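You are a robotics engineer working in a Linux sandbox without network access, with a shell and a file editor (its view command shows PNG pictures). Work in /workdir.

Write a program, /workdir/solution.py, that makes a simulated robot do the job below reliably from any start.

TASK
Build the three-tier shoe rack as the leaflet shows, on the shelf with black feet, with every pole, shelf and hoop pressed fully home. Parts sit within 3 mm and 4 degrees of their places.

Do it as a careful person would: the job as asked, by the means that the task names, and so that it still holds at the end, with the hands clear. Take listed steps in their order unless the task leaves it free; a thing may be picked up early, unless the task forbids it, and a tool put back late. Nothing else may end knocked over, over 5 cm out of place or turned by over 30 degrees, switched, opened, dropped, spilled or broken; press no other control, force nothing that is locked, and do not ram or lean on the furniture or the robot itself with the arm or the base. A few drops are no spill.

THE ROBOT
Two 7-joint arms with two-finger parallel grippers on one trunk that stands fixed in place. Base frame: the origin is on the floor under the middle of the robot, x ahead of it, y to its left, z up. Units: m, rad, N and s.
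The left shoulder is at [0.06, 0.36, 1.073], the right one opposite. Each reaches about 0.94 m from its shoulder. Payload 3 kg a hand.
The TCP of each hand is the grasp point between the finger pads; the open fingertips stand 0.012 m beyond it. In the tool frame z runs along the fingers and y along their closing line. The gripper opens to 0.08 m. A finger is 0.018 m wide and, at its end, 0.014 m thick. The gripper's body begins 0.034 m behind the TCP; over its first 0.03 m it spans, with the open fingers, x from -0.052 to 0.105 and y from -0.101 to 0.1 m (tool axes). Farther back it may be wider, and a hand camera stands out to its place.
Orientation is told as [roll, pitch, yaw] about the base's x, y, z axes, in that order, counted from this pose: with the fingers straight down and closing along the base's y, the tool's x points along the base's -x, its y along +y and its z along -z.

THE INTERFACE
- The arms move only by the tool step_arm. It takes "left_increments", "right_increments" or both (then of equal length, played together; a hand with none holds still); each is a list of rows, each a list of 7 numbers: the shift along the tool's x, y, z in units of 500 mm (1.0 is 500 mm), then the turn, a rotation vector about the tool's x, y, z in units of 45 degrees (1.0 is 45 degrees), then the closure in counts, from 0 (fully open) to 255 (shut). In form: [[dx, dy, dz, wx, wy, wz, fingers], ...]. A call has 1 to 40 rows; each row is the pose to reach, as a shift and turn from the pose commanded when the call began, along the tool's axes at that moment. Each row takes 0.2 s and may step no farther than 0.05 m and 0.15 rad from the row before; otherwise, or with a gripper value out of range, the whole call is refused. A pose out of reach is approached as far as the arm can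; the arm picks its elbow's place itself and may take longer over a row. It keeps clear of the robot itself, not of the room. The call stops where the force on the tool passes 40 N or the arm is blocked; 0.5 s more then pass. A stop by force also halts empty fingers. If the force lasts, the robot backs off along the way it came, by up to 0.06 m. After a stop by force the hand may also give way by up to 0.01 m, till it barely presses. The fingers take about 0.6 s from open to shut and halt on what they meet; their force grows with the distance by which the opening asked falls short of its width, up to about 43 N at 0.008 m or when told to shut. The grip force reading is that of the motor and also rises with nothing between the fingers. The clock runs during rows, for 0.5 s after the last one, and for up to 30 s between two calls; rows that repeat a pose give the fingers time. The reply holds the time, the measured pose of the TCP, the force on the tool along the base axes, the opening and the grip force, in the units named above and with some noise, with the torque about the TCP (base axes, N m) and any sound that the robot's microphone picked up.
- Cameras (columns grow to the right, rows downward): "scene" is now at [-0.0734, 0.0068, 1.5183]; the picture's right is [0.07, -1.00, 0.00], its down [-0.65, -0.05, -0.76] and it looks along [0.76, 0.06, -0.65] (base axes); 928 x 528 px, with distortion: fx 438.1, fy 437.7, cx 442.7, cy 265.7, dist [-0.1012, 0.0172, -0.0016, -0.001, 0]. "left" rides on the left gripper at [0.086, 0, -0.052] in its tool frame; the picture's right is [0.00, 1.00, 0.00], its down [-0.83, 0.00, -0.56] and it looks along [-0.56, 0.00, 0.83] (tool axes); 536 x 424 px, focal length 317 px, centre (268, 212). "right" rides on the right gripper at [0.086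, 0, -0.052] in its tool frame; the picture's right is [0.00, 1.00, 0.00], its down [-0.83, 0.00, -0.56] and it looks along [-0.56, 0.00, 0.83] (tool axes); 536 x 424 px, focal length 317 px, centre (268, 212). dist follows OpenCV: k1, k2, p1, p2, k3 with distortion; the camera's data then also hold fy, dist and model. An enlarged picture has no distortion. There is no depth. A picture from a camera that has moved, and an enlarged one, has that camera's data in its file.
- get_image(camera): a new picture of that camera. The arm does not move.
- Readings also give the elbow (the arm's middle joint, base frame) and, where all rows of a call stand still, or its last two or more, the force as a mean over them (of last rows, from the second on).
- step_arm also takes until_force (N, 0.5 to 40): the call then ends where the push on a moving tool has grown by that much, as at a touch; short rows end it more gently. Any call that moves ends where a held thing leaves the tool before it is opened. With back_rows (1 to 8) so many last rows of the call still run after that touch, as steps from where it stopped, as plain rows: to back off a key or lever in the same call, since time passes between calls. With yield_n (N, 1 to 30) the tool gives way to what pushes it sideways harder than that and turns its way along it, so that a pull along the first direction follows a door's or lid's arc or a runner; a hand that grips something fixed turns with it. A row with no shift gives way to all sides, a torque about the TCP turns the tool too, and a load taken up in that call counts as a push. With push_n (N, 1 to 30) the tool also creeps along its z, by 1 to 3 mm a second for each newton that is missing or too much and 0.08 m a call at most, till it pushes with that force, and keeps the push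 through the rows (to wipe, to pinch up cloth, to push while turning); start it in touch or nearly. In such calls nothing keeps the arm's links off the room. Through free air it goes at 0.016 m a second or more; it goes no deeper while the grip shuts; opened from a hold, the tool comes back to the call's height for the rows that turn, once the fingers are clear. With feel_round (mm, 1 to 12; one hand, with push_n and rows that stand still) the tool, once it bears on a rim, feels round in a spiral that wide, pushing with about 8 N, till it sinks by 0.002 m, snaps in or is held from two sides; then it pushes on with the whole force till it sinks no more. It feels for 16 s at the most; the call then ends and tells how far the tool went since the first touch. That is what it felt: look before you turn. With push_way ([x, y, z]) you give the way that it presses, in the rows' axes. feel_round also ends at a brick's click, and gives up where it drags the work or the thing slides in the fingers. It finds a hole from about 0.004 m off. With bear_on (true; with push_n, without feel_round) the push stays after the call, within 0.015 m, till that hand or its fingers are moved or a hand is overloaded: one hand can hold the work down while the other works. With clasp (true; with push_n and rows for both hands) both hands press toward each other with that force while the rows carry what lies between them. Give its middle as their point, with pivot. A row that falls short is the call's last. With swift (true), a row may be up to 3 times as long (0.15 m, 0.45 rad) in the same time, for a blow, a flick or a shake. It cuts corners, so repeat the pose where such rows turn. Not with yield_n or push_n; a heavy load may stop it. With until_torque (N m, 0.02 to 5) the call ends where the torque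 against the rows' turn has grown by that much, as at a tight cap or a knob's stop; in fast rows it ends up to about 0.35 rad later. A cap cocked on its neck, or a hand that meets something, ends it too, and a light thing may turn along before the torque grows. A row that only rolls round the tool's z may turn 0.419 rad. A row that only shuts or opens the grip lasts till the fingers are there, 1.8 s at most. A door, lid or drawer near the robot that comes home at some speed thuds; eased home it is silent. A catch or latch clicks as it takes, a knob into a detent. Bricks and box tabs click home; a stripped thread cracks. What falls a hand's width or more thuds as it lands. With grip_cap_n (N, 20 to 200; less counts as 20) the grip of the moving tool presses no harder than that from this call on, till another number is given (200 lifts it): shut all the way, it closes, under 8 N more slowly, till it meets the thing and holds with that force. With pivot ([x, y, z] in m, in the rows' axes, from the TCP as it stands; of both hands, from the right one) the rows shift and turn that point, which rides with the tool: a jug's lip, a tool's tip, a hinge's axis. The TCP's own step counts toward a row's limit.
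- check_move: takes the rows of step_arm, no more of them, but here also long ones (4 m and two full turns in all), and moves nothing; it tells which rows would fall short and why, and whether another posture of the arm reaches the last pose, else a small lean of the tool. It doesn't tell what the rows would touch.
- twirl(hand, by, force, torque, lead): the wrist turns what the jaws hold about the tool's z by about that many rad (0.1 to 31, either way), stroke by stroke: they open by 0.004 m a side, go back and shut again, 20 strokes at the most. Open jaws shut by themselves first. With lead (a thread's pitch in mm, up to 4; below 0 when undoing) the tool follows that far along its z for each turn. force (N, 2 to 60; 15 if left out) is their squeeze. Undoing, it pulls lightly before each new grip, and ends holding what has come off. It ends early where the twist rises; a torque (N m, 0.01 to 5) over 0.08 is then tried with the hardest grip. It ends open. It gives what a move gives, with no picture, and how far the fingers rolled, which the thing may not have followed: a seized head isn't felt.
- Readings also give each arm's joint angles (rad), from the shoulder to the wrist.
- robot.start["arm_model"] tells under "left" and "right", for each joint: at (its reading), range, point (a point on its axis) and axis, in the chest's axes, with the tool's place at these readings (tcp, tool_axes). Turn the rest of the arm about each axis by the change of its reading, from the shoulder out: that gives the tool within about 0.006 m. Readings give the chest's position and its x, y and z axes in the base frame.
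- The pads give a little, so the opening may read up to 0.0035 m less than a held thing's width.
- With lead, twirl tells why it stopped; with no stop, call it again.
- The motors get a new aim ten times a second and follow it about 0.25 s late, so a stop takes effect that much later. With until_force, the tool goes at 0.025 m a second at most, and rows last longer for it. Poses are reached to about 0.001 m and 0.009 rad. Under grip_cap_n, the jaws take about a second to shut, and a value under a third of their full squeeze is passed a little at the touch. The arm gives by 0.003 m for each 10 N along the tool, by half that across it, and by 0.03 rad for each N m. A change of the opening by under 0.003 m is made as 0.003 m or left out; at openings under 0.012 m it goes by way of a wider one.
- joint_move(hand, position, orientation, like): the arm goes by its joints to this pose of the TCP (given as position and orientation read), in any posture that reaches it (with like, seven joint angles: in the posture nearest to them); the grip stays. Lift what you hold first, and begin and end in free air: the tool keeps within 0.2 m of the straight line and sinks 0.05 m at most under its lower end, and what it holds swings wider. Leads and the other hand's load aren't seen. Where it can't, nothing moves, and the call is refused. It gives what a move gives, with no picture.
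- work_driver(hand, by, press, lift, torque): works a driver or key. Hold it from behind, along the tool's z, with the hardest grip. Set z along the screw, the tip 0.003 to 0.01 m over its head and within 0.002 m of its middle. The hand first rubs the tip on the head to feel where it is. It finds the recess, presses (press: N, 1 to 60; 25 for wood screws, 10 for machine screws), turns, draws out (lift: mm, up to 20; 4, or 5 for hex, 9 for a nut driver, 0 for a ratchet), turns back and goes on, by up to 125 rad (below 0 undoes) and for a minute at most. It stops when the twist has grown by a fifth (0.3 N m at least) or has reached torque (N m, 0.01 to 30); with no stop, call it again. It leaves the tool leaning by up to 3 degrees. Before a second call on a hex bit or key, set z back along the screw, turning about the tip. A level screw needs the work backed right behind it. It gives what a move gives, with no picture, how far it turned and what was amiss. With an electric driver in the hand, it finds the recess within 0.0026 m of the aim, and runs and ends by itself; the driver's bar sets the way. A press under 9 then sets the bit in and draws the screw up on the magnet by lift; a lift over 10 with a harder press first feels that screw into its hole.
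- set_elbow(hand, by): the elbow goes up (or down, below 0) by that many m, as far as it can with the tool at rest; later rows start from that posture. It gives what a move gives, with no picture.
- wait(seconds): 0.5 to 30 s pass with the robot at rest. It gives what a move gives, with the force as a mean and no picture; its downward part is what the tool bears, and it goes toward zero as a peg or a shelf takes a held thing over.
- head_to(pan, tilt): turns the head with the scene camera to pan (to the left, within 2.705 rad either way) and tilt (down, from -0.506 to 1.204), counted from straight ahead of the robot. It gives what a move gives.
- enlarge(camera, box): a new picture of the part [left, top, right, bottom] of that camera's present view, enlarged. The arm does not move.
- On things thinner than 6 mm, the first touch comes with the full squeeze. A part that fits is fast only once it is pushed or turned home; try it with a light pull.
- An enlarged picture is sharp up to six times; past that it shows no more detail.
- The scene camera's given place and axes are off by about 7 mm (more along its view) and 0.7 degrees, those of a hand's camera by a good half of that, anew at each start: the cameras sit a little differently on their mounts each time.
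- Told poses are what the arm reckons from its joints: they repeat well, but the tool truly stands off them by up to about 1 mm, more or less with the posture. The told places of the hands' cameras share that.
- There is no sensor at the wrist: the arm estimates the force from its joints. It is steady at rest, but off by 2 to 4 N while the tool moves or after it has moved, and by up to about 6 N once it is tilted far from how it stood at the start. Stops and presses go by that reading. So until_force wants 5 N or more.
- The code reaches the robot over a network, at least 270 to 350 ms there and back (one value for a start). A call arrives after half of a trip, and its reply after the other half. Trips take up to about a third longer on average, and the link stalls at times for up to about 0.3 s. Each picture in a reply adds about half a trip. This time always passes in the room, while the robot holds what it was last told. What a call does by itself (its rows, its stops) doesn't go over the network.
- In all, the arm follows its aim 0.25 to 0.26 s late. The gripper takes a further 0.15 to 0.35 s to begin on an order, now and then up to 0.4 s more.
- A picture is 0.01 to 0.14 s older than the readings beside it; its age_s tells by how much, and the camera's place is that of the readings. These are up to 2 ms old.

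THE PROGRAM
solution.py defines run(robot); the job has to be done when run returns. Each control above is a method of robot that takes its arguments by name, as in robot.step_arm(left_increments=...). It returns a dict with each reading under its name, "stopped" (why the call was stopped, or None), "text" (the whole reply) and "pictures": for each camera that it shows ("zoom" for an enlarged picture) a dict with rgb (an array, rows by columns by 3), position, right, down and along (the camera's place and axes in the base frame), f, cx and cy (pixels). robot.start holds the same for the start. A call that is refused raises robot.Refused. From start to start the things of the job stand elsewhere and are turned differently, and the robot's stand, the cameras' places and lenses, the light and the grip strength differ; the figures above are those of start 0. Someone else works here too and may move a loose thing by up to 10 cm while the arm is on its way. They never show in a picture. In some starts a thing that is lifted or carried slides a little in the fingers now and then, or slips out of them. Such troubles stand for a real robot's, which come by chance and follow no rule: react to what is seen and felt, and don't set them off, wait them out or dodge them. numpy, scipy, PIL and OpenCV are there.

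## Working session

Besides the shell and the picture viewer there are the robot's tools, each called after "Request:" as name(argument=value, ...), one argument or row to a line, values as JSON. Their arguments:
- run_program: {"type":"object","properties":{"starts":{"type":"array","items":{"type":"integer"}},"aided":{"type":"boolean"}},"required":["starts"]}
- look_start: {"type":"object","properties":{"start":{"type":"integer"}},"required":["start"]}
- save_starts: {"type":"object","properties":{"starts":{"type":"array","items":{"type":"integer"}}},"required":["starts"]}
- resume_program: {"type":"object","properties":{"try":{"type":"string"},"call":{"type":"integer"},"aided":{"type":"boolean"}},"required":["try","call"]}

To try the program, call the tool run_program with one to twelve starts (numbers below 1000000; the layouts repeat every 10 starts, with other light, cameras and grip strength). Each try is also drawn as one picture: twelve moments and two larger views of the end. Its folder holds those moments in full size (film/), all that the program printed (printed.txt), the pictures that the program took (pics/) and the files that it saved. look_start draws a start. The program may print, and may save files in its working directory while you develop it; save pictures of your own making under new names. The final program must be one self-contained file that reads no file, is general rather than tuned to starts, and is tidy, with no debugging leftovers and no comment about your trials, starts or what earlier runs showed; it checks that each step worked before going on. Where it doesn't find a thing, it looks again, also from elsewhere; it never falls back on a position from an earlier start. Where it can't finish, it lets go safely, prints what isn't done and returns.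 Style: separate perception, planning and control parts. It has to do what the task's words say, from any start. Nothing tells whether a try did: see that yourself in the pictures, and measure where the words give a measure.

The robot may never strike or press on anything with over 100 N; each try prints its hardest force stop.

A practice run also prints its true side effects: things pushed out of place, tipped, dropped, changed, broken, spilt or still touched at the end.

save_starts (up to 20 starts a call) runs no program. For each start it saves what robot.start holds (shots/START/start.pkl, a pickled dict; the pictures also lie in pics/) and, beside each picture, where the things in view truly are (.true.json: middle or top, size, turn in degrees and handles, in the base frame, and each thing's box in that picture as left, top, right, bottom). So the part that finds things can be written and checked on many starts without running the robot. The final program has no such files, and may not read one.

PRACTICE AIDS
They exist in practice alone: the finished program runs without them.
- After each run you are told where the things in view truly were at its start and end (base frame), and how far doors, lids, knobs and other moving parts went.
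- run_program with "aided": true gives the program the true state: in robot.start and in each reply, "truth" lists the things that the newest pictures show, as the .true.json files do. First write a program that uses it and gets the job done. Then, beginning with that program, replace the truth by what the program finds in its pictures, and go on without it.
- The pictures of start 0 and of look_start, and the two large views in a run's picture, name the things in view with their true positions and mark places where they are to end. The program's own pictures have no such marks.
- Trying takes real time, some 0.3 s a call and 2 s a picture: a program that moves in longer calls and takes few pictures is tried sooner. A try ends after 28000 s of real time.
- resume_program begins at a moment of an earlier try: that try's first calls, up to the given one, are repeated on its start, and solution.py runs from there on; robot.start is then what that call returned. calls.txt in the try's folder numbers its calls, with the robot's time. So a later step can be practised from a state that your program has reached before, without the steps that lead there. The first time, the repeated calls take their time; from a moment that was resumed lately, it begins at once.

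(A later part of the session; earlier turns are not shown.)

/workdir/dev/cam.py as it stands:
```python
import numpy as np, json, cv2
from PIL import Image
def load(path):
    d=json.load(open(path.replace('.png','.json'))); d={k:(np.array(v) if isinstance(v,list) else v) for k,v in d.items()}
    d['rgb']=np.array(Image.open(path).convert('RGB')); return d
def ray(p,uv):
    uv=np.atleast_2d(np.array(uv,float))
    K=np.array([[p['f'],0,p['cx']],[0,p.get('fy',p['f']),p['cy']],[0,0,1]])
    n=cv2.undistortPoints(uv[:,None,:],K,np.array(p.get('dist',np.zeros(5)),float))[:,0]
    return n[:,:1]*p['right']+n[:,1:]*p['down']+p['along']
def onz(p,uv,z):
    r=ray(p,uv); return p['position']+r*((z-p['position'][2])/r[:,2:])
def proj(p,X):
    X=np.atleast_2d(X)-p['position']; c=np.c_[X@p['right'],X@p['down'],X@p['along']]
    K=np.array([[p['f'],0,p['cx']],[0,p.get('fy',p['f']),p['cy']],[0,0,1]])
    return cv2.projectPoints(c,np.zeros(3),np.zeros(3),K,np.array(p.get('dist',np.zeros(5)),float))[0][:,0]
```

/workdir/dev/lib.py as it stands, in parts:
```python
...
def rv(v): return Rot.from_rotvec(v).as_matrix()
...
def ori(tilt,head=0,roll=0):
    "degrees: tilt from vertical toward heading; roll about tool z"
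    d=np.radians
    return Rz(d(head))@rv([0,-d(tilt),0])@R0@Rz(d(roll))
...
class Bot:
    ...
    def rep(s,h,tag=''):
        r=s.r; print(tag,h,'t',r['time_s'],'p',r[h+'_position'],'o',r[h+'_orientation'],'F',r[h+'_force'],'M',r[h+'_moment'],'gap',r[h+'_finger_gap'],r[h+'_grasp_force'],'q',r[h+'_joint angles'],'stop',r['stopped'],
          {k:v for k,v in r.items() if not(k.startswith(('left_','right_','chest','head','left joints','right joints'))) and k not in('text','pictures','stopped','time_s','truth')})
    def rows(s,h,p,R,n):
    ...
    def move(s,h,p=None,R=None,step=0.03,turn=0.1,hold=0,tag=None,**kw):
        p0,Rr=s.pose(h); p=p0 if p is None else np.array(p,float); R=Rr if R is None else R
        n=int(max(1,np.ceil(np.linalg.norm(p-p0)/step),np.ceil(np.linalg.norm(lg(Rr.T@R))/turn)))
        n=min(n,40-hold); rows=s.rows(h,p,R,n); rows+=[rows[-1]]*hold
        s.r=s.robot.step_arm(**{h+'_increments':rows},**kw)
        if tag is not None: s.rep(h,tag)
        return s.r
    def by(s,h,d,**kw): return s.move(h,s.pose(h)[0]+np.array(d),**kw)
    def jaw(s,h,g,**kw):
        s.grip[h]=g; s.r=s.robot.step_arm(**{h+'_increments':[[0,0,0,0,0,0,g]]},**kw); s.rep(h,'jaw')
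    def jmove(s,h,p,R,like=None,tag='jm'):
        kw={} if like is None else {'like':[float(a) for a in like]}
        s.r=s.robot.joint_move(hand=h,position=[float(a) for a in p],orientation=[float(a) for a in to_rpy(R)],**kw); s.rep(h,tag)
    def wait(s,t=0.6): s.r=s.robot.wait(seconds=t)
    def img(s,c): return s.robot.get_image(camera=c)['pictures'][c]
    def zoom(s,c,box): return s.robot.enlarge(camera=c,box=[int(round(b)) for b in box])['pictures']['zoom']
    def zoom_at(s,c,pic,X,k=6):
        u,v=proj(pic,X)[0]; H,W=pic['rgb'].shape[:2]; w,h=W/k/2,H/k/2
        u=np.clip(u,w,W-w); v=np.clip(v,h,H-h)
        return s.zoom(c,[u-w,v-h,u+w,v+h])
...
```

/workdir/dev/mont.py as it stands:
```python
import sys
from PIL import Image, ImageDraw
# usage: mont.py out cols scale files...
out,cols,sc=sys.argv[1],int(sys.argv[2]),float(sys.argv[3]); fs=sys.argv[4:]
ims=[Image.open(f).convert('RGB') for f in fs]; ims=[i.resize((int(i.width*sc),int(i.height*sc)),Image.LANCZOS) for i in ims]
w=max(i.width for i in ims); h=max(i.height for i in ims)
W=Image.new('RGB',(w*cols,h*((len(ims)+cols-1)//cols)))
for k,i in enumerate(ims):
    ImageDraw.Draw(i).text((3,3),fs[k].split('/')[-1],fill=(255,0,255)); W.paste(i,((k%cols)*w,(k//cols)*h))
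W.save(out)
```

View /workdir/pics/m1.png

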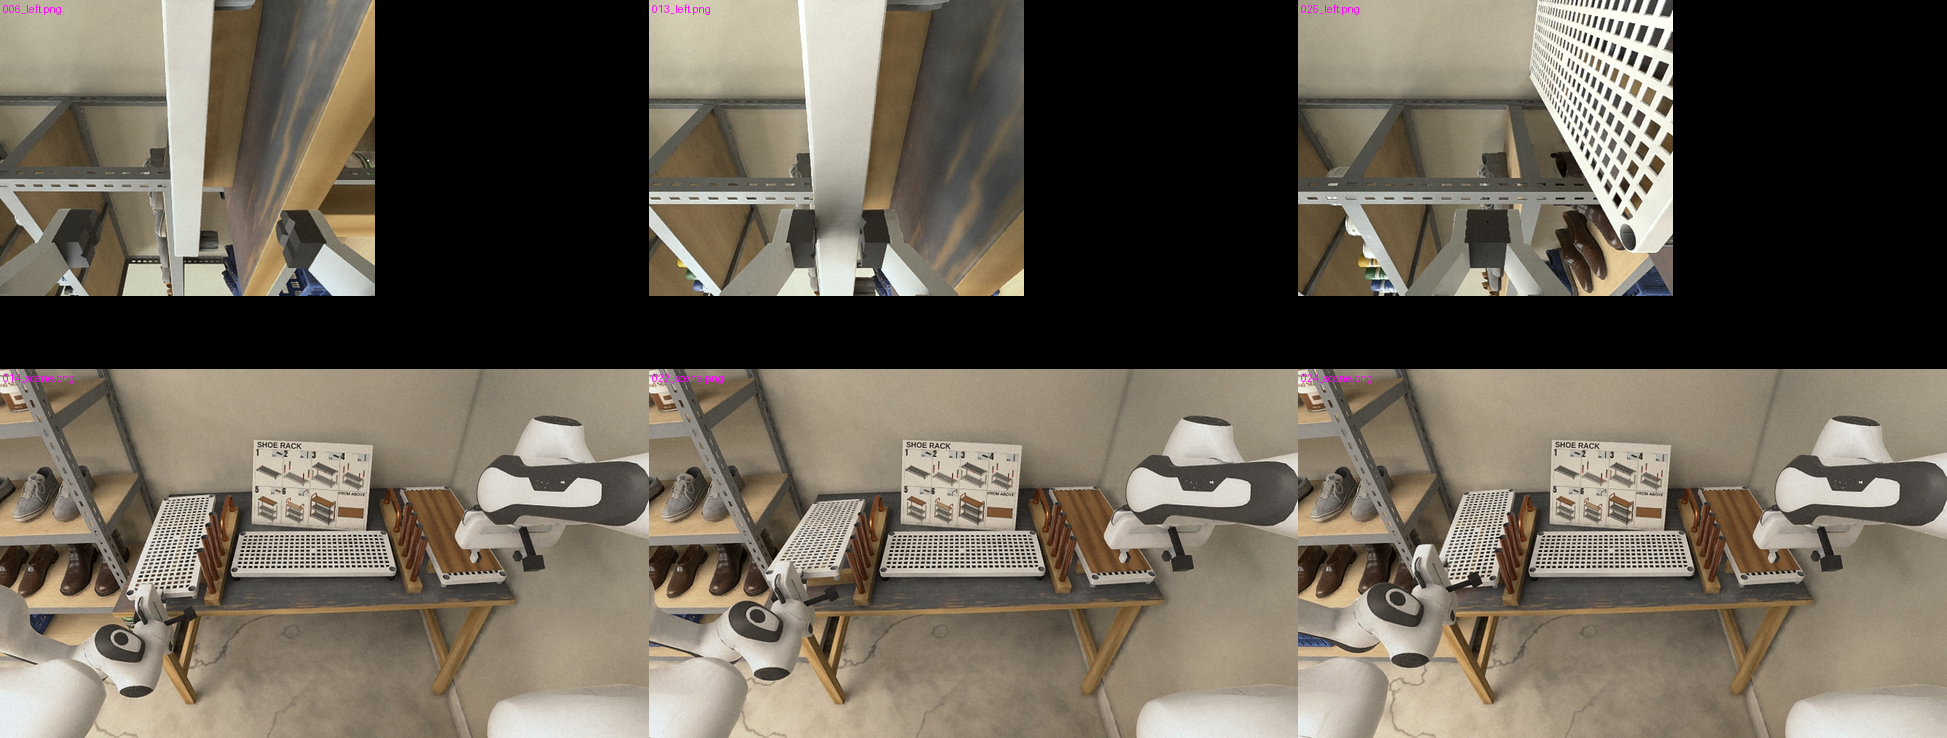

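```bash
cd /workdir; python3 - <<'EOF'
import sys; sys.path.insert(0,'dev')
from cam import *
for s in range(20):
  out=[]
  for c in('left','right','scene'):
    p=load(f'shots/{s}/pics/000_{c}.png')
    xs=np.arange(0.45,0.64,0.0005); res=[]
    for y0 in(-0.2,0.1):
      ys=np.arange(y0-0.05,y0+0.05,0.002)
      X,Y=np.meshgrid(xs,ys,indexing='ij')
      uv=proj(p,np.c_[X.ravel(),Y.ravel(),np.full(X.size,0.74)]).reshape(*X.shape,2).astype(np.float32)
      im=cv2.remap(p['rgb'],uv[...,0],uv[...,1],cv2.INTER_CUBIC).astype(float).mean(1)
      if im.min()==0: res.append(None); continue
      g=im[:,0]; d=g[:-8]-g[8:]
      res.append(round(float(xs[np.argmax(d)+4]),4))
    out.append(res)
  print(s,out)
EOF
```

```text
0 [[None, None], [0.5555, None], [0.552, 0.554]]
1 [[None, None], [0.558, None], [0.57, 0.57]]
2 [[None, None], [0.557, None], [0.559, 0.5535]]
3 [[None, 0.549], [0.5525, None], [0.567, 0.5625]]
4 [[None, None], [None, None], [0.543, 0.544]]
5 [[None, None], [None, None], [0.5495, 0.548]]
6 [[None, 0.552], [None, None], [0.5485, 0.546]]
7 [[None, 0.559], [None, None], [0.559, 0.559]]
8 [[None, None], [None, None], [0.546, 0.5455]]
9 [[None, None], [None, None], [0.562, 0.5635]]
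10 [[None, None], [None, None], [0.553, 0.5535]]
11 [[None, 0.5575], [None, None], [0.5425, 0.539]]
12 [[None, None], [None, None], [0.5655, 0.564]]
13 [[None, None], [None, None], [0.54, 0.539]]
14 [[None, None], [0.5575, 0.5565], [0.5585, 0.557]]
15 [[None, 0.5595], [None, None], [0.567, 0.5695]]
16 [[None, None], [None, None], [0.544, 0.5445]]
17 [[None, None], [0.5565, None], [0.5635, 0.5645]]
18 [[None, None], [None, None], [0.561, 0.557]]
19 [[None, 0.552], [None, None], [0.557, 0.559]]
```

```bash
cd /workdir; cat >> dev/lib.py <<'EOF'
def truth(r,name): return [t for t in r['truth'] if t['name']==name] if isinstance(r['truth'],list) else [t for t in r['truth']['things'] if t['name']==name]
def show(robot,*names):
    r=robot.get_image(camera='scene')
    for name in names: print('   TRUTH',name,[(t['centre'],t['yaw'],t['tilt'],t['foot_top_z']) for t in truth(r,name)])
    return r['pictures']['scene']
EOF
sed -i "s/'stop',r\['stopped'\],/'stop',(r['stopped'] or '')[:90],/; s/k not in('text','pictures','stopped','time_s','truth')/k not in('text','pictures','stopped','time_s','truth') and not k.startswith('stopped')/" dev/lib.py
cat > dev/e2.py <<'EOF'
def run(robot):
    b=Bot(robot); h='left'
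    g=truth(robot.start,'grid shelf')[0]; print(g)
    c=np.array(g['centre']); a=np.radians(g['yaw']); u=np.array([np.cos(a),np.sin(a),0])
    R=ori(90,g['yaw'],-90)
    P=c-u*(0.2525-0.018); P[2]=0.795
    b.move('right',[0.42,-0.40,1.05],ori(0))
    b.grip[h]=120
    b.move(h,[0.42,0.42,1.05],ori(0))
    pre=P-u*0.05
    b.jmove(h,pre+[0,0,0.05],R,like=[-0.9,0.66,0.4,2.6,2.5,1.3,-1.6])
    b.move(h,pre,R,tag='pre')
    b.move(h,P,R,step=0.01,tag='in',until_force=10)
    b.wait(); b.rep(h,'w')
    b.jaw(h,255); b.wait(); b.rep(h,'w')
    b.img('left'); show(robot,'grid shelf')
    for dz in(0.01,0.01,0.02,0.04):
        b.by(h,[0,0,dz],step=0.01,hold=2,tag='up'); show(robot,'grid shelf')
    b.img('left')
    b.wait(10); b.rep(h,'w'); show(robot,'grid shelf')
EOF
cat dev/lib.py dev/e2.py > solution.py
```

```text
(no output)
```

Request:
run_program(
  starts=[3],
  aided=true,
)

```text
start 3: the program ran to its end; ended at 42 s after 21 calls; force stops 0; side effects: sr middle is still touched; picture: runs/006_start3/film.png
truly, at the start (base frame, m): footed shelf middle [0.762, -0.034, 0.76], turned -92.0 degrees; grid shelf middle [0.819, 0.417, 0.787], turned 4.0 degrees; wood-topped shelf middle [0.841, -0.494, 0.788], turned 1.0 degrees; copper pole middle [0.604, 0.265, 0.834], turned -90.0 degrees; copper pole middle [0.659, 0.264, 0.834], turned -90.0 degrees; copper pole middle [0.714, 0.264, 0.834], turned -90.0 degrees; copper pole middle [0.769, 0.264, 0.834], turned -90.0 degrees; copper pole middle [0.628, -0.328, 0.834], turned -90.0 degrees; copper pole middle [0.683, -0.329, 0.834], turned -90.0 degrees; copper pole middle [0.738, -0.329, 0.834], turned -90.0 degrees; copper pole middle [0.793, -0.329, 0.834], turned -90.0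 degrees; copper hoop middle [0.929, 0.263, 0.802], turned -90.0 degrees; copper hoop middle [0.953, -0.329, 0.802], turned -90.0 degrees; drying block middle [0.833, -0.329, 0.754], turned -90.0 degrees
truly, at the end (base frame, m): footed shelf middle [0.762, -0.034, 0.76], turned -92.0 degrees; grid shelf middle [0.818, 0.415, 0.844], turned 3.0 degrees; wood-topped shelf middle [0.841, -0.494, 0.788], turned 1.0 degrees; copper pole middle [0.604, 0.265, 0.834], turned -90.0 degrees; copper pole middle [0.659, 0.264, 0.834], turned -90.0 degrees; copper pole middle [0.714, 0.264, 0.834], turned -90.0 degrees; copper pole middle [0.769, 0.264, 0.834], turned -90.0 degrees; copper pole middle [0.628, -0.328, 0.834], turned -90.0 degrees; copper pole middle [0.683, -0.329, 0.834], turned -90.0 degrees; copper pole middle [0.738, -0.329, 0.834], turned -90.0 degrees; copper pole middle [0.793, -0.329, 0.834], turned -90.0 degrees; copper hoop middle [0.929, 0.263, 0.802], turned -90.0 degrees; copper hoop middle [0.953, -0.329, 0.802], turned -90.0 degrees; drying rest middle [0.819, 0.417, 0.762], turned -86.0 degrees; drying block middle [0.809, 0.264, 0.754], turned -90.0 degrees
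t': 0, 'foot_top_z': [0.769, 0.805]}
jm left t 9.9 p [0.5354, 0.3977, 0.8448] o [-1.571, -0.003, 1.637] F [0.5, 3.4, 3.5] M [0.15, 0.46, -0.33] gap 0.0421 0.0 q [-1.044, 0.656, 0.7, 2.733, 2.786, 1.538, -1.997] stop  {}
pre left t 11.3 p [0.5348, 0.3961, 0.7954] o [-1.574, 0.004, 1.644] F [0.0, 3.4, 3.9] M [0.08, 0.54, -0.42] gap 0.0421 0.1 q [-0.956, 0.838, 0.567, 2.648, 2.702, 1.621, -2.046] stop  {}
in left t 14.2 p [0.5847, 0.4006, 0.795] o [-1.571, 0.005, 1.644] F [0.8, 1.4, 4.8] M [0.08, 0.62, -0.28] gap 0.0421 0.1 q [-0.927, 0.864, 0.606, 2.513, 2.756, 1.517, -2.03] stop  {}
w left t 15.6 p [0.5849, 0.4011, 0.7949] o [-1.571, 0.005, 1.646] F [0.6, 2.1, 3.7] M [0.09, 0.44, -0.38] gap 0.0421 0.1 q [-0.927, 0.864, 0.606, 2.513, 2.754, 1.517, -2.03] stop  {}
jaw left t 18.1 p [0.5865, 0.4011, 0.7999] o [-1.595, -0.002, 1.644] F [-0.1, 3.6, 17.5] M [0.23, -0.05, -0.38] gap 0.0057 45.2 q [-0.925, 0.864, 0.604, 2.513, 2.744, 1.539, -2.035] stop  {}
w left t 19.5 p [0.5864, 0.4011, 0.7999] o [-1.597, -0.002, 1.644] F [-0.2, 3.7, 17.5] M [0.23, -0.04, -0.39] gap 0.0057 44.9 q [-0.925, 0.864, 0.604, 2.513, 2.742, 1.539, -2.035] stop  {}
   TRUTH grid shelf [([0.82, 0.416, 0.791], 3.0, 1, [0.766, 0.815])]
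up left t 22.2 p [0.5859, 0.4013, 0.8048] o [-1.59, -0.004, 1.644] F [0.8, 1.9, 4.4] M [0.24, -0.11, -0.33] gap 0.0054 45.2 q [-0.932, 0.843, 0.616, 2.525, 2.758, 1.527, -2.032] stop  {}
   TRUTH grid shelf [([0.819, 0.416, 0.788], 3.0, 0, [0.768, 0.807])]
up left t 24.5 p [0.5862, 0.4011, 0.8152] o [-1.586, -0.004, 1.645] F [1.0, 4.1, 3.9] M [0.25, -0.16, -0.48] gap 0.0049 45.4 q [-0.944, 0.808, 0.637, 2.543, 2.777, 1.513, -2.025] stop  {}
   TRUTH grid shelf [([0.819, 0.416, 0.792], 3.0, 2, [0.766, 0.818])]
up left t 26.9 p [0.5862, 0.4008, 0.8342] o [-1.562, 0.002, 1.637] F [0.4, 3.1, 1.7] M [0.16, 0.92, -0.48] gap 0.0046 44.8 q [-0.974, 0.726, 0.688, 2.574, 2.82, 1.447, -1.991] stop  {}
   TRUTH grid shelf [([0.818, 0.413, 0.803], 3.0, 4, [0.769, 0.838])]
up left t 29.7 p [0.5854, 0.4017, 0.874] o [-1.567, -0.004, 1.639] F [0.5, 2.5, 1.6] M [0.24, 0.92, -0.26] gap 0.0046 45.8 q [-1.122, 0.642, 0.848, 2.627, 2.857, 1.374, -2.005] stop  {}
   TRUTH grid shelf [([0.818, 0.415, 0.844], 3.0, 3, [0.81, 0.877])]
w left t 41.6 p [0.5854, 0.4017, 0.874] o [-1.567, -0.004, 1.639] F [0.5, 2.6, 1.5] M [0.22, 0.92, -0.25] gap 0.0046 45.5 q [-1.122, 0.642, 0.848, 2.627, 2.857, 1.374, -2.005] stop  {}
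   TRUTH grid shelf [([0.818, 0.415, 0.844], 3.0, 3, [0.81, 0.877])]
```

```bash
cd /workdir; cut -c1-260 $(ls -d runs/* | tail -1)/printed.txt | head -14
```

```text
{'name': 'grid shelf', 'centre': [0.819, 0.417, 0.787], 'size': [0.505, 0.2, 0.036], 'yaw': 4.0, 'tilt': 0, 'foot_top_z': [0.769, 0.805]}
jm left t 9.9 p [0.5354, 0.3977, 0.8448] o [-1.571, -0.003, 1.637] F [0.5, 3.4, 3.5] M [0.15, 0.46, -0.33] gap 0.0421 0.0 q [-1.044, 0.656, 0.7, 2.733, 2.786, 1.538, -1.997] stop  {}
pre left t 11.3 p [0.5348, 0.3961, 0.7954] o [-1.574, 0.004, 1.644] F [0.0, 3.4, 3.9] M [0.08, 0.54, -0.42] gap 0.0421 0.1 q [-0.956, 0.838, 0.567, 2.648, 2.702, 1.621, -2.046] stop  {}
in left t 14.2 p [0.5847, 0.4006, 0.795] o [-1.571, 0.005, 1.644] F [0.8, 1.4, 4.8] M [0.08, 0.62, -0.28] gap 0.0421 0.1 q [-0.927, 0.864, 0.606, 2.513, 2.756, 1.517, -2.03] stop  {}
w left t 15.6 p [0.5849, 0.4011, 0.7949] o [-1.571, 0.005, 1.646] F [0.6, 2.1, 3.7] M [0.09, 0.44, -0.38] gap 0.0421 0.1 q [-0.927, 0.864, 0.606, 2.513, 2.754, 1.517, -2.03] stop  {}
jaw left t 18.1 p [0.5865, 0.4011, 0.7999] o [-1.595, -0.002, 1.644] F [-0.1, 3.6, 17.5] M [0.23, -0.05, -0.38] gap 0.0057 45.2 q [-0.925, 0.864, 0.604, 2.513, 2.744, 1.539, -2.035] stop  {}
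w left t 19.5 p [0.5864, 0.4011, 0.7999] o [-1.597, -0.002, 1.644] F [-0.2, 3.7, 17.5] M [0.23, -0.04, -0.39] gap 0.0057 44.9 q [-0.925, 0.864, 0.604, 2.513, 2.742, 1.539, -2.035] stop  {}
   TRUTH grid shelf [([0.82, 0.416, 0.791], 3.0, 1, [0.766, 0.815])]
up left t 22.2 p [0.5859, 0.4013, 0.8048] o [-1.59, -0.004, 1.644] F [0.8, 1.9, 4.4] M [0.24, -0.11, -0.33] gap 0.0054 45.2 q [-0.932, 0.843, 0.616, 2.525, 2.758, 1.527, -2.032] stop  {}
   TRUTH grid shelf [([0.819, 0.416, 0.788], 3.0, 0, [0.768, 0.807])]
up left t 24.5 p [0.5862, 0.4011, 0.8152] o [-1.586, -0.004, 1.645] F [1.0, 4.1, 3.9] M [0.25, -0.16, -0.48] gap 0.0049 45.4 q [-0.944, 0.808, 0.637, 2.543, 2.777, 1.513, -2.025] stop  {}
   TRUTH grid shelf [([0.819, 0.416, 0.792], 3.0, 2, [0.766, 0.818])]
up left t 26.9 p [0.5862, 0.4008, 0.8342] o [-1.562, 0.002, 1.637] F [0.4, 3.1, 1.7] M [0.16, 0.92, -0.48] gap 0.0046 44.8 q [-0.974, 0.726, 0.688, 2.574, 2.82, 1.447, -1.991] stop  {}
   TRUTH grid shelf [([0.818, 0.413, 0.803], 3.0, 4, [0.769, 0.838])]
```

```bash
cd /workdir
cat > dev/e3.py <<'EOF'
def run(robot):
    b=Bot(robot); h='left'
    b.move('right',[0.36,-0.45,1.0],ori(0))
    robot.head_to(pan=0,tilt=0.62)
    S=[np.array([0.765+sx*0.0865,-0.035+0.239,0.779]) for sx in(-1,1)]
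    T=[np.array([0.63+0.055*i,0.27,0.928]) for i in range(4)]
    for p,R in[([0.68,0.2,1.0],ori(0)),([0.74,0.25,1.0],ori(0,-60)),([0.74,0.15,1.0],ori(0,60)),([0.76,0.22,1.02],ori(10,0,150))]:
        b.move(h,p,R,tag='view'); pic=b.img(h)
        for X in S+T[1:2]: b.zoom_at(h,pic,X,5)
    R=ori(20)
    b.move(h,[0.60,0.27,1.0],R,tag='')
    b.grip[h]=100
    b.move(h,[0.615,0.27,0.96],R,tag='')
    b.move(h,[0.63,0.27,0.908],R,step=0.02,tag='at')
    b.move(h,[0.63,0.27,0.908],R,tag='at')
    b.jaw(h,255); show(robot,'copper pole')
    b.by(h,[0,0,0.06],step=0.01,tag='up')
    P=S[0]+[0,0,0.168+0.005]
    b.move(h,P,R,tag='over'); b.move(h,P,R,hold=2,tag='over')
    pic=b.img(h); b.zoom_at(h,pic,S[0],5)
    pic=show(robot,'copper pole'); b.zoom_at('scene',pic,S[0],12)
    b.by(h,[0,0,-0.03],step=0.003,until_force=8,tag='down'); b.wait(); b.rep(h)
    for i in range(7):
        b.by(h,[0,0,-0.003],step=0.003,hold=2,tag='push')
        if b.r['stopped']: break
    show(robot,'copper pole','footed shelf')
    b.jaw(h,100)
    pic=show(robot,'copper pole','footed shelf'); b.zoom_at('scene',pic,S[0],12)
EOF
cat dev/lib.py dev/e3.py > solution.py
```

```text
(no output)
```

Request:
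run_program(
  starts=[4],
  aided=true,
)

```text
start 4: the program ran to its end; ended at 66 s after 48 calls; force stops 0; side effects: none; picture: runs/007_start4/film.png
truly, at the start (base frame, m): footed shelf middle [0.765, -0.035, 0.76], turned -90.0 degrees; grid shelf middle [0.85, 0.422, 0.787], turned 0.0 degrees; wood-topped shelf middle [0.85, -0.492, 0.788], turned 0.0 degrees; copper pole middle [0.63, 0.27, 0.834], turned -90.0 degrees; copper pole middle [0.685, 0.27, 0.834], turned -90.0 degrees; copper pole middle [0.74, 0.27, 0.834], turned -90.0 degrees; copper pole middle [0.795, 0.27, 0.834], turned -90.0 degrees; copper pole middle [0.63, -0.34, 0.834], turned -90.0 degrees; copper pole middle [0.685, -0.34, 0.834], turned -90.0 degrees; copper pole middle [0.74, -0.34, 0.834], turned -90.0 degrees; copper pole middle [0.795, -0.34, 0.834], turned -90.0 degrees; copper hoop middle [0.955, 0.27, 0.802], turned -90.0 degrees; copper hoop middle [0.955, -0.34, 0.802], turned -90.0 degrees; drying block middle [0.835, -0.34, 0.754], turned -90.0 degrees; drying rest middle [0.85, -0.492, 0.762], turned -90.0 degrees; drying block middle [0.835, 0.27, 0.754], turned -90.0 degrees
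truly, at the end (base frame, m): footed shelf middle [0.765, -0.036, 0.76], turned -90.0 degrees; grid shelf middle [0.85, 0.422, 0.787], turned 0.0 degrees; wood-topped shelf middle [0.85, -0.492, 0.788], turned 0.0 degrees; copper pole middle [0.679, 0.205, 0.857], turned -90.0 degrees; copper pole middle [0.685, 0.27, 0.834], turned -90.0 degrees; copper pole middle [0.74, 0.27, 0.834], turned -90.0 degrees; copper pole middle [0.795, 0.27, 0.834], turned -90.0 degrees; copper pole middle [0.63, -0.34, 0.834], turned -90.0 degrees; copper pole middle [0.685, -0.34, 0.834], turned -90.0 degrees; copper pole middle [0.74, -0.34, 0.834], turned -90.0 degrees; copper pole middle [0.795, -0.34, 0.834], turned -90.0 degrees; copper hoop middle [0.955, 0.27, 0.802], turned -90.0 degrees; copper hoop middle [0.955, -0.34, 0.802], turned -90.0 degrees; drying block middle [0.835, 0.27, 0.754], turned -90.0 degrees; drying rest middle [0.85, 0.422, 0.762], turned -90.0 degrees
04, -0.525] stop  {}
push left t 52.2 p [0.6783, 0.2042, 0.936] o [0.0, -0.344, 0.0] F [-0.8, 0.2, 8.6] M [-0.13, 0.17, -0.13] gap 0.0226 46.0 q [1.517, 1.421, -1.567, 2.009, 1.606, 1.203, -0.525] stop  {}
push left t 53.9 p [0.6784, 0.2043, 0.9356] o [0.0, -0.346, 0.0] F [-1.0, -0.1, 12.2] M [-0.1, 0.19, -0.14] gap 0.0226 45.8 q [1.515, 1.421, -1.566, 2.009, 1.607, 1.201, -0.525] stop  {}
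push left t 55.5 p [0.6785, 0.2043, 0.935] o [0.0, -0.346, 0.0] F [-1.3, -0.1, 15.3] M [-0.12, 0.18, -0.17] gap 0.0226 46.3 q [1.515, 1.421, -1.562, 2.009, 1.609, 1.197, -0.527] stop  {}
push left t 57.2 p [0.6785, 0.204, 0.9326] o [0.003, -0.347, 0.0] F [-0.9, 0.8, 16.4] M [-0.04, 0.17, -0.23] gap 0.0226 45.8 q [1.517, 1.422, -1.559, 2.007, 1.611, 1.19, -0.525] stop  {}
push left t 58.9 p [0.6783, 0.2044, 0.93] o [0.0, -0.351, 0.0] F [-0.8, 1.7, 18.6] M [-0.25, 0.15, -0.19] gap 0.0226 46.6 q [1.517, 1.422, -1.553, 2.011, 1.618, 1.185, -0.529] stop  {'heard': 'snap'}
push left t 60.5 p [0.6784, 0.2045, 0.93] o [0.0, -0.351, 0.0] F [-2.0, 1.5, 24.6] M [-0.28, 0.2, -0.19] gap 0.0226 46.2 q [1.515, 1.421, -1.552, 2.011, 1.618, 1.183, -0.531] stop  {}
push left t 62.2 p [0.6782, 0.2042, 0.93] o [0.002, -0.355, 0.0] F [-2.6, 2.4, 30.6] M [-0.24, 0.15, -0.26] gap 0.0226 45.7 q [1.518, 1.421, -1.55, 2.012, 1.62, 1.178, -0.529] stop  {}
   TRUTH copper pole [([0.678, 0.205, 0.857], -90.0, 1, [0.762, 0.951]), ([0.685, 0.27, 0.834], -90.0, 0, [0.74, 0.928]), ([0.74, 0.27, 0.834], -90.0, 0, [0.74, 0.928]), ([0.795, 0.27, 0.834], -90.0, 0, [0.74, 0.928]), ([0.63, -0.34, 0.834], -90.0, 0, [0.74, 0.928]), ([0.685, -0.34, 0.834], -90.0, 0, [0.74, 0.928]), ([0.74, -0.34, 0.834], -90.0, 0, [0.74, 0.928]), ([0.795, -0.34, 0.834], -90.0, 0, [0.74, 0.928])]
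   TRUTH footed shelf [([0.765, -0.036, 0.76], -90.0, 0, [0.74, 0.779])]
jaw left t 64.6 p [0.6791, 0.204, 0.9293] o [0.002, -0.353, 0.0] F [0.0, 1.0, 1.9] M [-0.27, 0.24, -0.15] gap 0.0486 0.0 q [1.517, 1.415, -1.546, 2.011, 1.614, 1.173, -0.529] stop  {}
   TRUTH copper pole [([0.679, 0.205, 0.857], -90.0, 1, [0.762, 0.951]), ([0.685, 0.27, 0.834], -90.0, 0, [0.74, 0.928]), ([0.74, 0.27, 0.834], -90.0, 0, [0.74, 0.928]), ([0.795, 0.27, 0.834], -90.0, 0, [0.74, 0.928]), ([0.63, -0.34, 0.834], -90.0, 0, [0.74, 0.928]), ([0.685, -0.34, 0.834], -90.0, 0, [0.74, 0.928]), ([0.74, -0.34, 0.834], -90.0, 0, [0.74, 0.928]), ([0.795, -0.34, 0.834], -90.0, 0, [0.74, 0.928])]
   TRUTH footed shelf [([0.765, -0.036, 0.76], -90.0, 0, [0.74, 0.779])]
```

```bash
cd /workdir; d=$(ls -d runs/* | tail -1); cut -c1-250 $d/printed.txt | grep -v TRUTH | sed 's/ q \[.*\] stop/ stop/'; python3 dev/mont.py pics/m1.png 4 0.85 $(ls $d/pics/*left.png $d/pics/*zoom.png | sed -n '2,5p;14,21p')
```

```text
view left t 6.5 p [0.6803, 0.2004, 1.0] o [0.002, 0.002, 0.002] F [0.0, 0.6, 0.9] M [0.01, 0.1, -0.1] gap 0.0801 0.0 stop  {}
view left t 11.7 p [0.7397, 0.2507, 0.9993] o [-0.005, -0.003, -1.053] F [-0.3, 0.1, 0.6] M [-0.04, 0.02, -0.14] gap 0.0801 0.1 stop  {}
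view left t 19.0 p [0.7409, 0.1491, 1.0008] o [-0.002, -0.007, 1.054] F [0.2, 0.8, 0.4] M [0.03, 0.19, 0.06] gap 0.0801 0.1 stop  {}
view left t 25.1 p [0.7501, 0.1851, 1.0103] o [-0.016, 0.113, 2.409] F [0.1, 1.0, 1.5] M [-0.04, 0.24, -0.03] gap 0.0801 0.0 stop  {'left hand out of reach, approached as far as the arm can': 'row 15 (
 left t 33.0 p [0.5999, 0.2701, 1.0002] o [-0.003, -0.349, 0.004] F [0.3, 1.2, 1.1] M [-0.1, 0.18, -0.21] gap 0.0801 0.1 stop  {}
 left t 34.3 p [0.615, 0.2702, 0.9604] o [-0.003, -0.348, 0.007] F [-1.7, -0.5, 2.1] M [0.03, -0.01, -0.12] gap 0.0489 0.1 stop  {}
at left t 35.7 p [0.6293, 0.2709, 0.9078] o [0.006, -0.348, -0.005] F [-1.2, 0.7, 1.7] M [-0.11, 0.17, -0.08] gap 0.0489 0.0 stop  {}
at left t 36.8 p [0.6303, 0.2699, 0.9076] o [-0.004, -0.349, -0.002] F [-0.4, 0.8, 0.6] M [-0.07, 0.27, 0.02] gap 0.0489 0.0 stop  {}
jaw left t 38.7 p [0.6302, 0.2698, 0.9076] o [-0.004, -0.349, -0.002] F [-0.3, 0.8, 0.7] M [-0.07, 0.27, 0.03] gap 0.0226 45.9 stop  {}
up left t 41.5 p [0.6305, 0.2696, 0.968] o [-0.003, -0.347, -0.001] F [-0.3, 0.5, 0.8] M [-0.11, 0.05, -0.35] gap 0.0226 46.3 stop  {}
over left t 42.9 p [0.6789, 0.204, 0.9515] o [0.0, -0.353, 0.0] F [-0.3, 1.7, 1.7] M [-0.21, 0.04, -0.1] gap 0.0226 45.9 stop  {}
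over left t 44.4 p [0.6785, 0.2042, 0.9523] o [0.0, -0.344, 0.0] F [0.3, 1.4, 1.3] M [-0.05, 0.32, -0.11] gap 0.0226 46.1 stop  {}
down left t 49.2 p [0.6782, 0.2042, 0.936] o [0.002, -0.344, -0.002] F [-0.2, 0.3, 2.7] M [-0.13, 0.08, -0.13] gap 0.0226 45.7 stop stopped in row 9 (left hand): the force on the tool changed by a
 left t 50.6 p [0.6783, 0.2042, 0.936] o [0.002, -0.344, -0.002] F [-0.4, 0.4, 2.4] M [-0.13, 0.1, -0.13] gap 0.0226 45.8 stop  {}
push left t 52.2 p [0.6783, 0.2042, 0.936] o [0.0, -0.344, 0.0] F [-0.8, 0.2, 8.6] M [-0.13, 0.17, -0.13] gap 0.0226 46.0 stop  {}
push left t 53.9 p [0.6784, 0.2043, 0.9356] o [0.0, -0.346, 0.0] F [-1.0, -0.1, 12.2] M [-0.1, 0.19, -0.14] gap 0.0226 45.8 stop  {}
push left t 55.5 p [0.6785, 0.2043, 0.935] o [0.0, -0.346, 0.0] F [-1.3, -0.1, 15.3] M [-0.12, 0.18, -0.17] gap 0.0226 46.3 stop  {}
push left t 57.2 p [0.6785, 0.204, 0.9326] o [0.003, -0.347, 0.0] F [-0.9, 0.8, 16.4] M [-0.04, 0.17, -0.23] gap 0.0226 45.8 stop  {}
push left t 58.9 p [0.6783, 0.2044, 0.93] o [0.0, -0.351, 0.0] F [-0.8, 1.7, 18.6] M [-0.25, 0.15, -0.19] gap 0.0226 46.6 stop  {'heard': 'snap'}
push left t 60.5 p [0.6784, 0.2045, 0.93] o [0.0, -0.351, 0.0] F [-2.0, 1.5, 24.6] M [-0.28, 0.2, -0.19] gap 0.0226 46.2 stop  {}
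push left t 62.2 p [0.6782, 0.2042, 0.93] o [0.002, -0.355, 0.0] F [-2.6, 2.4, 30.6] M [-0.24, 0.15, -0.26] gap 0.0226 45.7 stop  {}
jaw left t 64.6 p [0.6791, 0.204, 0.9293] o [0.002, -0.353, 0.0] F [0.0, 1.0, 1.9] M [-0.27, 0.24, -0.15] gap 0.0486 0.0 stop  {}
```

View /workdir/pics/m1.png

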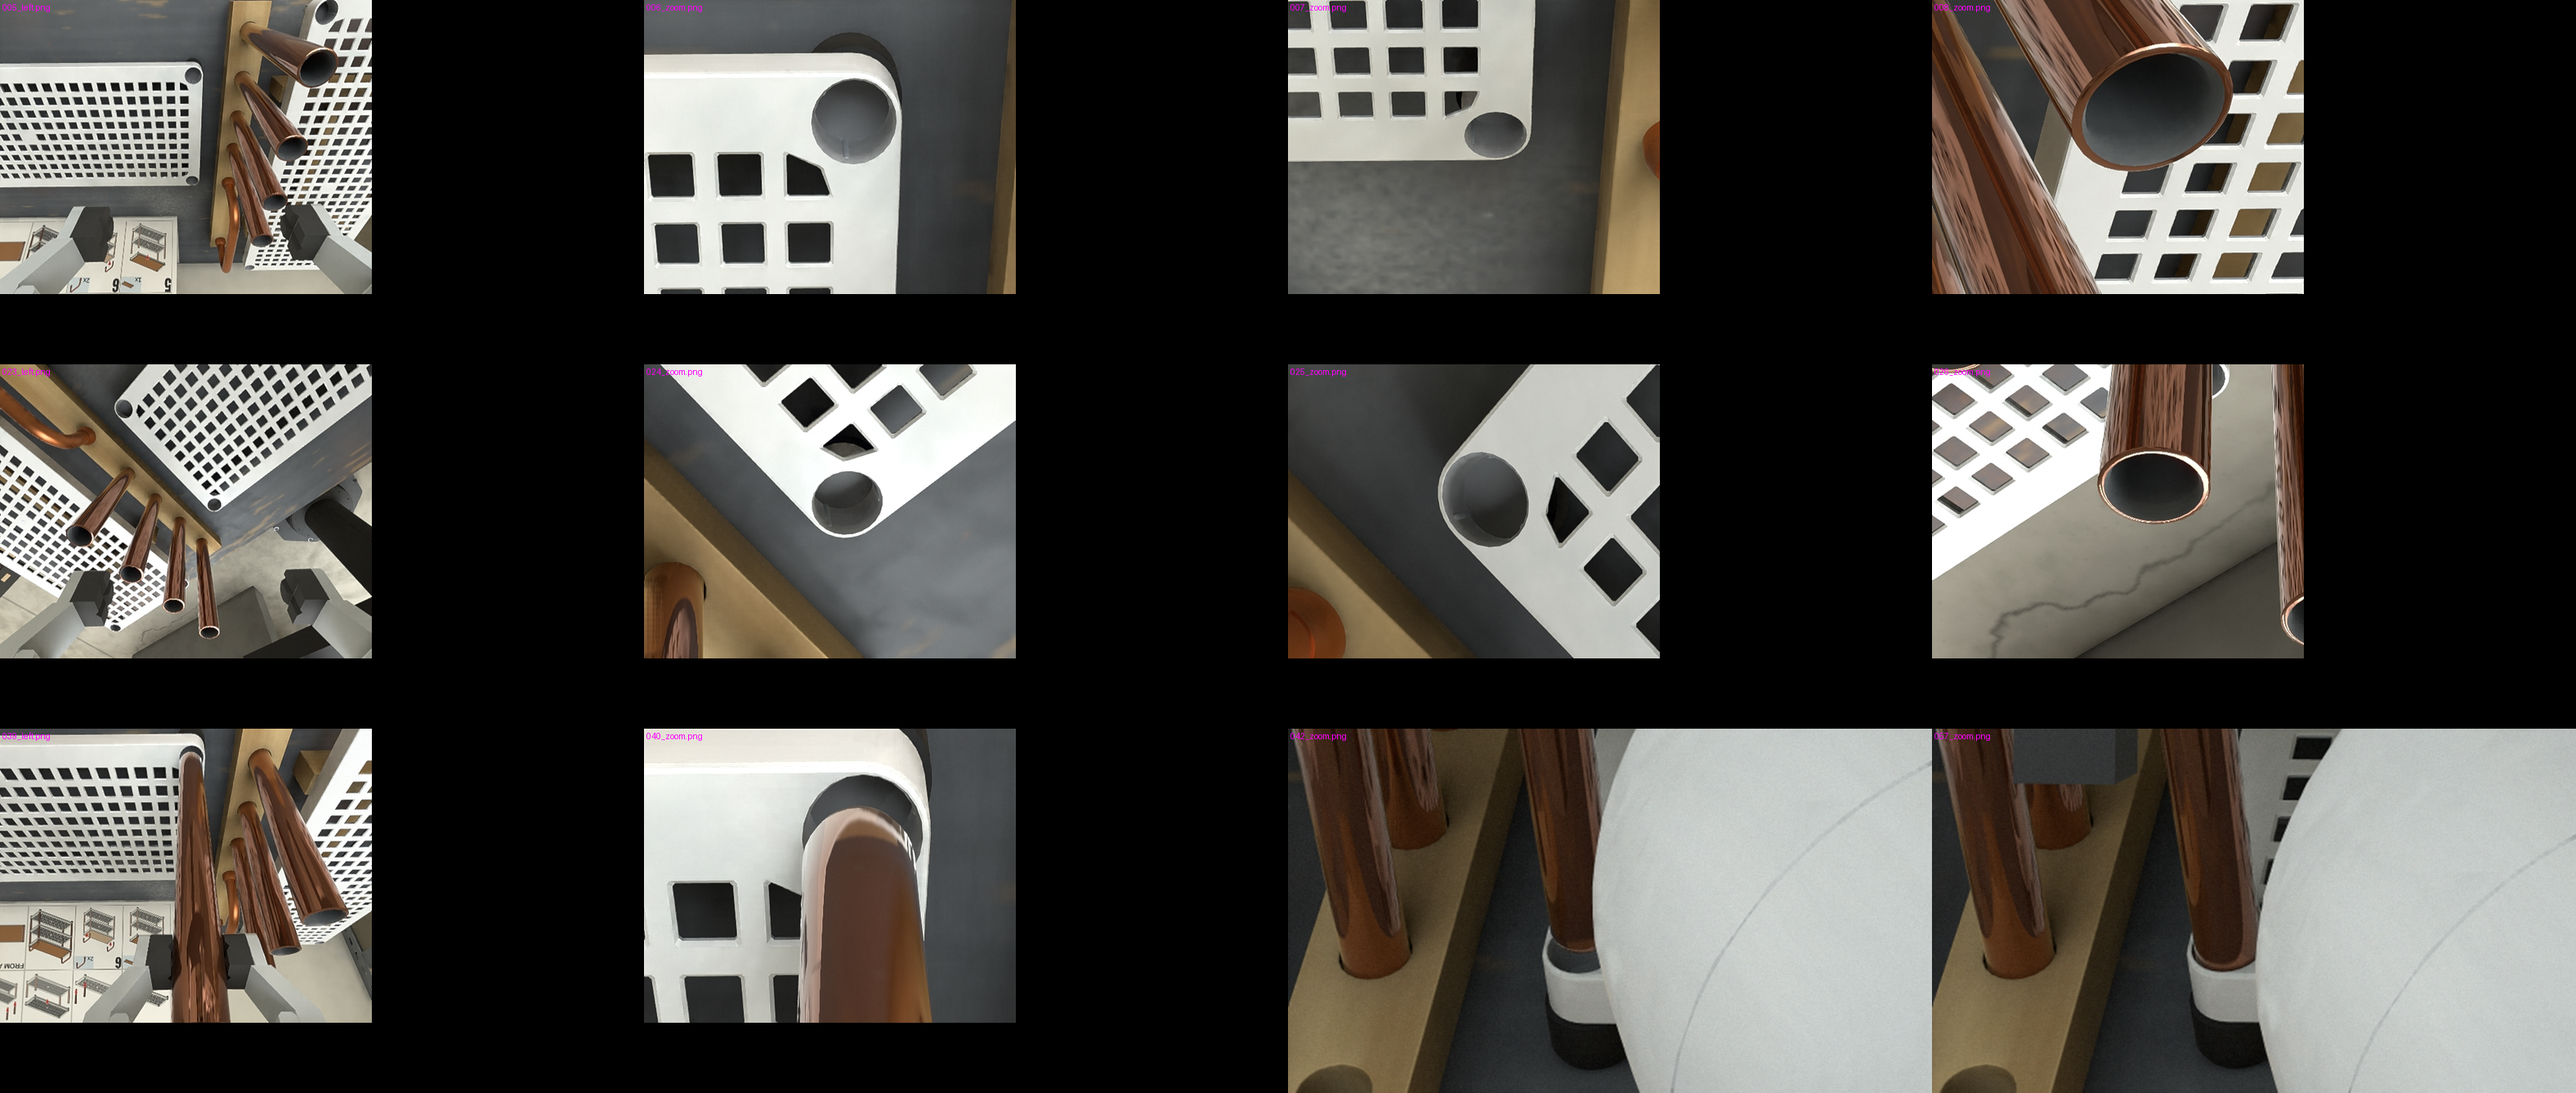

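```bash
cd /workdir
cat > dev/vis.py <<'EOF'
def rectify(pic,c,half,res,axes=np.eye(3)):
    g=np.arange(-half,half+res/2,res); X=c+g[None,:,None]*axes[:,0]+g[:,None,None]*axes[:,1]-pic['position']
    d=X@pic['along']; u=pic['f']*(X@pic['right'])/d+pic['cx']-PIX; v=pic['f']*(X@pic['down'])/d+pic['cy']-PIX
    im=pic['rgb'].astype(np.float32); px=res*pic['f']/d.mean()
    im=cv2.GaussianBlur(im,(0,0),max(0.6,0.4*px))
    ok=(u>1)&(v>1)&(u<im.shape[1]-2)&(v<im.shape[0]-2)
    return cv2.remap(im,u.astype(np.float32),v.astype(np.float32),cv2.INTER_LINEAR,borderMode=cv2.BORDER_REPLICATE),ok,g
PIX=0.5
def feat(im,kind):
    if kind=='socket': return np.log(im.mean(2)+20)
    return 2.5*(im[...,0]-im[...,2])/(im.sum(2)+40)
def fit_circle(pic,c,r,kind,search=0.012,dbg=None):
    res=0.0002; im,ok,g=rectify(pic,np.array(c),r+search+0.003,res); f=feat(im,kind)
    fb=cv2.GaussianBlur(f,(0,0),1.5); gy,gx=np.gradient(fb); m=np.hypot(gx,gy)+0.02; gx=gx/m*ok; gy=gy/m*ok
    n=int(r/res)+6; yy,xx=np.mgrid[-n:n+1,-n:n+1].astype(np.float32); rr=np.hypot(xx,yy)+1e-6; w=np.exp(-0.5*((rr-r/res)/1.5)**2); w/=w.sum()
    sc=cv2.filter2D(gx.astype(np.float32),-1,w*xx/rr,borderType=cv2.BORDER_CONSTANT)+cv2.filter2D(gy.astype(np.float32),-1,w*yy/rr,borderType=cv2.BORDER_CONSTANT)
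    sc[np.hypot(*np.meshgrid(g,g))>search]=-1
    iy,ix=np.unravel_index(sc.argmax(),sc.shape); p=np.array([ix,iy,r/res],float)
    th=np.arange(120)*2*np.pi/120; D=np.c_[np.cos(th),np.sin(th)]
    for span in(4,2.5):
        t=p[2]+np.arange(-span,span+.1,0.25)
        sm=lambda t:cv2.remap(f,(p[0]+D[:,:1]*t).astype(np.float32),(p[1]+D[:,1:]*t).astype(np.float32),cv2.INTER_LINEAR)
        d=sm(t+1)-sm(t-1); k=d.argmax(1); st=d.max(1); good=(k>0)&(k<len(t)-1)&(st>0.04)
        ww=np.clip(d-0.7*st[:,None],0,None)+1e-9; tt=(ww*t).sum(1)/ww.sum(1)
        E=p[:2]+D*tt[:,None]
        if good.sum()<10: return None
        p=least_squares(lambda p:np.hypot(*(E[good]-p[:2]).T)-p[2],p,loss='cauchy',f_scale=0.5).x
    e=np.abs(np.hypot(*(E-p[:2]).T)-p[2]); inl=(good&(e<1.0)).mean()
    if dbg is not None:
        o=np.clip(im,0,255).astype(np.uint8).copy()
        for q,k in zip(E,good&(e<1)): o[int(round(q[1])),int(round(q[0]))]=(0,255,0) if k else (255,0,255)
        dbg.append(o)
    return np.array(c)+[g[0]+p[0]*res,g[0]+p[1]*res,0],p[2]*res,inl,sc.max()
EOF
cat > dev/t1.py <<'EOF'
import sys,glob; sys.path.insert(0,'dev')
exec(open('dev/lib.py').read()); exec(open('dev/vis.py').read()); import cam
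from PIL import Image
fs=sorted(glob.glob('runs/007_start4/pics/*zoom.png'))[:12]
S=[np.array([0.765+sx*0.0865,-0.035+0.239,0.779]) for sx in(-1,1)]+[np.array([0.685,0.27,0.928])]
dbg=[];obs=[]
for i,f in enumerate(fs):
    p=cam.load(f); r=fit_circle(p,S[i%3],0.0115 if i%3<2 else 0.0095,'socket' if i%3<2 else 'pole',dbg=dbg); print(f[-12:],p['f'],p['cx'],p['cy'],r)
    Rc=np.c_[p['right'],p['down'],p['along']]; obs.append((i%3,p['position'],Rc,Rc.T@(r[0]-p['position']),r[1]))
n=max(len(d) for d in dbg); W=np.zeros((3*n,4*n,3),np.uint8)
for i,d in enumerate(dbg): W[i%3*n:i%3*n+len(d),i//3*n:i//3*n+len(d)]=d
Image.fromarray(W).save('pics/m1.png')
def res(x):
    out=[x[:3]/0.003,x[3:6]/0.005]
    for k,pos,Rc,v,r in obs:
        X=rv(x[3:6]).T@(Rc.T@(x[6+3*k:9+3*k]-pos)-x[:3]); out.append((X-v*np.linalg.norm(X)/np.linalg.norm(v))/0.0003)
    return np.concatenate(out)
s=least_squares(res,np.r_[np.zeros(6),np.concatenate(S)]); x=s.x; print(x[:6]); print(x[6:].reshape(3,3), np.linalg.norm(x[6:9]-x[9:12])); print((res(x)[6:]*0.3).reshape(-1,3).round(2).T)
for k,pos,Rc,v,r in obs:
    X=rv(x[3:6]).T@(Rc.T@(x[6+3*k:9+3*k]-pos)-x[:3]); print(k,round(r*np.linalg.norm(X)/np.linalg.norm(v)*1000,3),end='; ')
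EOF
python3 dev/t1.py; cat runs/007_start4/pics/000_left.json
```

```text
006_zoom.png 1579.2 250.5 688.4 (array([0.6723, 0.2102, 0.779 ]), np.float64(0.010384372161515517), np.float64(0.9833333333333333), np.float32(0.3469938))
007_zoom.png 1579.2 255.5 -44.9 (array([0.8458, 0.2117, 0.779 ]), np.float64(0.010371801933405733), np.float64(1.0), np.float32(0.2926129))
008_zoom.png 1571.2 -436.7 145.0 (array([0.6788, 0.2735, 0.928 ]), np.float64(0.0095078773876405), np.float64(0.9416666666666667), np.float32(0.7275572))
012_zoom.png 1579.2 694.5 628.5 (array([0.6715, 0.2138, 0.779 ]), np.float64(0.011839656734448076), np.float64(0.20833333333333334), np.float32(0.26430213))
013_zoom.png 1585.9 -95.2 222.0 (array([0.8537, 0.2138, 0.779 ]), np.float64(0.011352254714735633), np.float64(0.31666666666666665), np.float32(0.3314135))
014_zoom.png 1579.2 739.4 638.5 (array([0.6876, 0.2758, 0.928 ]), np.float64(0.00958052201666673), np.float64(1.0), np.float32(0.73692644))
018_zoom.png 1579.2 -183.4 603.6 (array([0.6712, 0.2033, 0.779 ]), np.float64(0.010381530414669762), np.float64(0.9666666666666667), np.float32(0.3263408))
019_zoom.png 1579.2 599.7 209.5 (array([0.845 , 0.2051, 0.779 ]), np.float64(0.010415608003077696), np.float64(1.0), np.float32(0.28734642))
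020_zoom.png 1579.2 -607.4 -314.3 (array([0.6806, 0.2618, 0.928 ]), np.float64(0.011761328803720113), np.float64(0.15833333333333333), np.float32(0.18688226))
024_zoom.png 1579.2 85.9 249.4 (array([0.6774, 0.1986, 0.779 ]), np.float64(0.010364579348711855), np.float64(0.975), np.float32(0.31609768))
025_zoom.png 1571.2 724.6 931.6 (array([0.8512, 0.2003, 0.779 ]), np.float64(0.010427394768530922), np.float64(1.0), np.float32(0.30592504))
026_zoom.png 1585.9 405.8 -504.3 (array([0.6858, 0.2602, 0.928 ]), np.float64(0.00960975204967068), np.float64(0.6166666666666667), np.float32(0.55155283))
[-0.0075  0.0004  0.0054 -0.0121  0.0129 -0.0058]
[[0.6758 0.2055 0.7784]
 [0.8496 0.2083 0.7808]
 [0.6847 0.2683 0.9235]] 0.17380922184180866
[[-0.07 -0.81 -0.83  3.19 -1.71 -0.04  1.84  0.    1.25 -0.42 -1.71 -0.78]
 [-1.99  0.05  0.53  2.38 -0.65 -0.32 -0.48  0.49 -0.    0.69 -0.08 -0.59]
 [-0.65  0.01  0.39  1.59  0.41 -0.11 -0.7   0.   -0.72  0.08 -0.52  0.21]]
0 10.261; 1 10.261; 2 9.646; 0 11.705; 1 11.184; 2 9.612; 0 10.325; 1 10.265; 2 12.103; 0 10.308; 1 10.201; 2 9.715; {"position": [0.4713, 0.2447, 1.1473], "right": [-0.0012, 1.0, 0.0016], "down": [0.8274, 0.0002, 0.5617], "along": [0.5617, 0.0021, -0.8274], "f": 316.6, "cx": 268.0, "cy": 212.0, "age_s": 0.131}
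```

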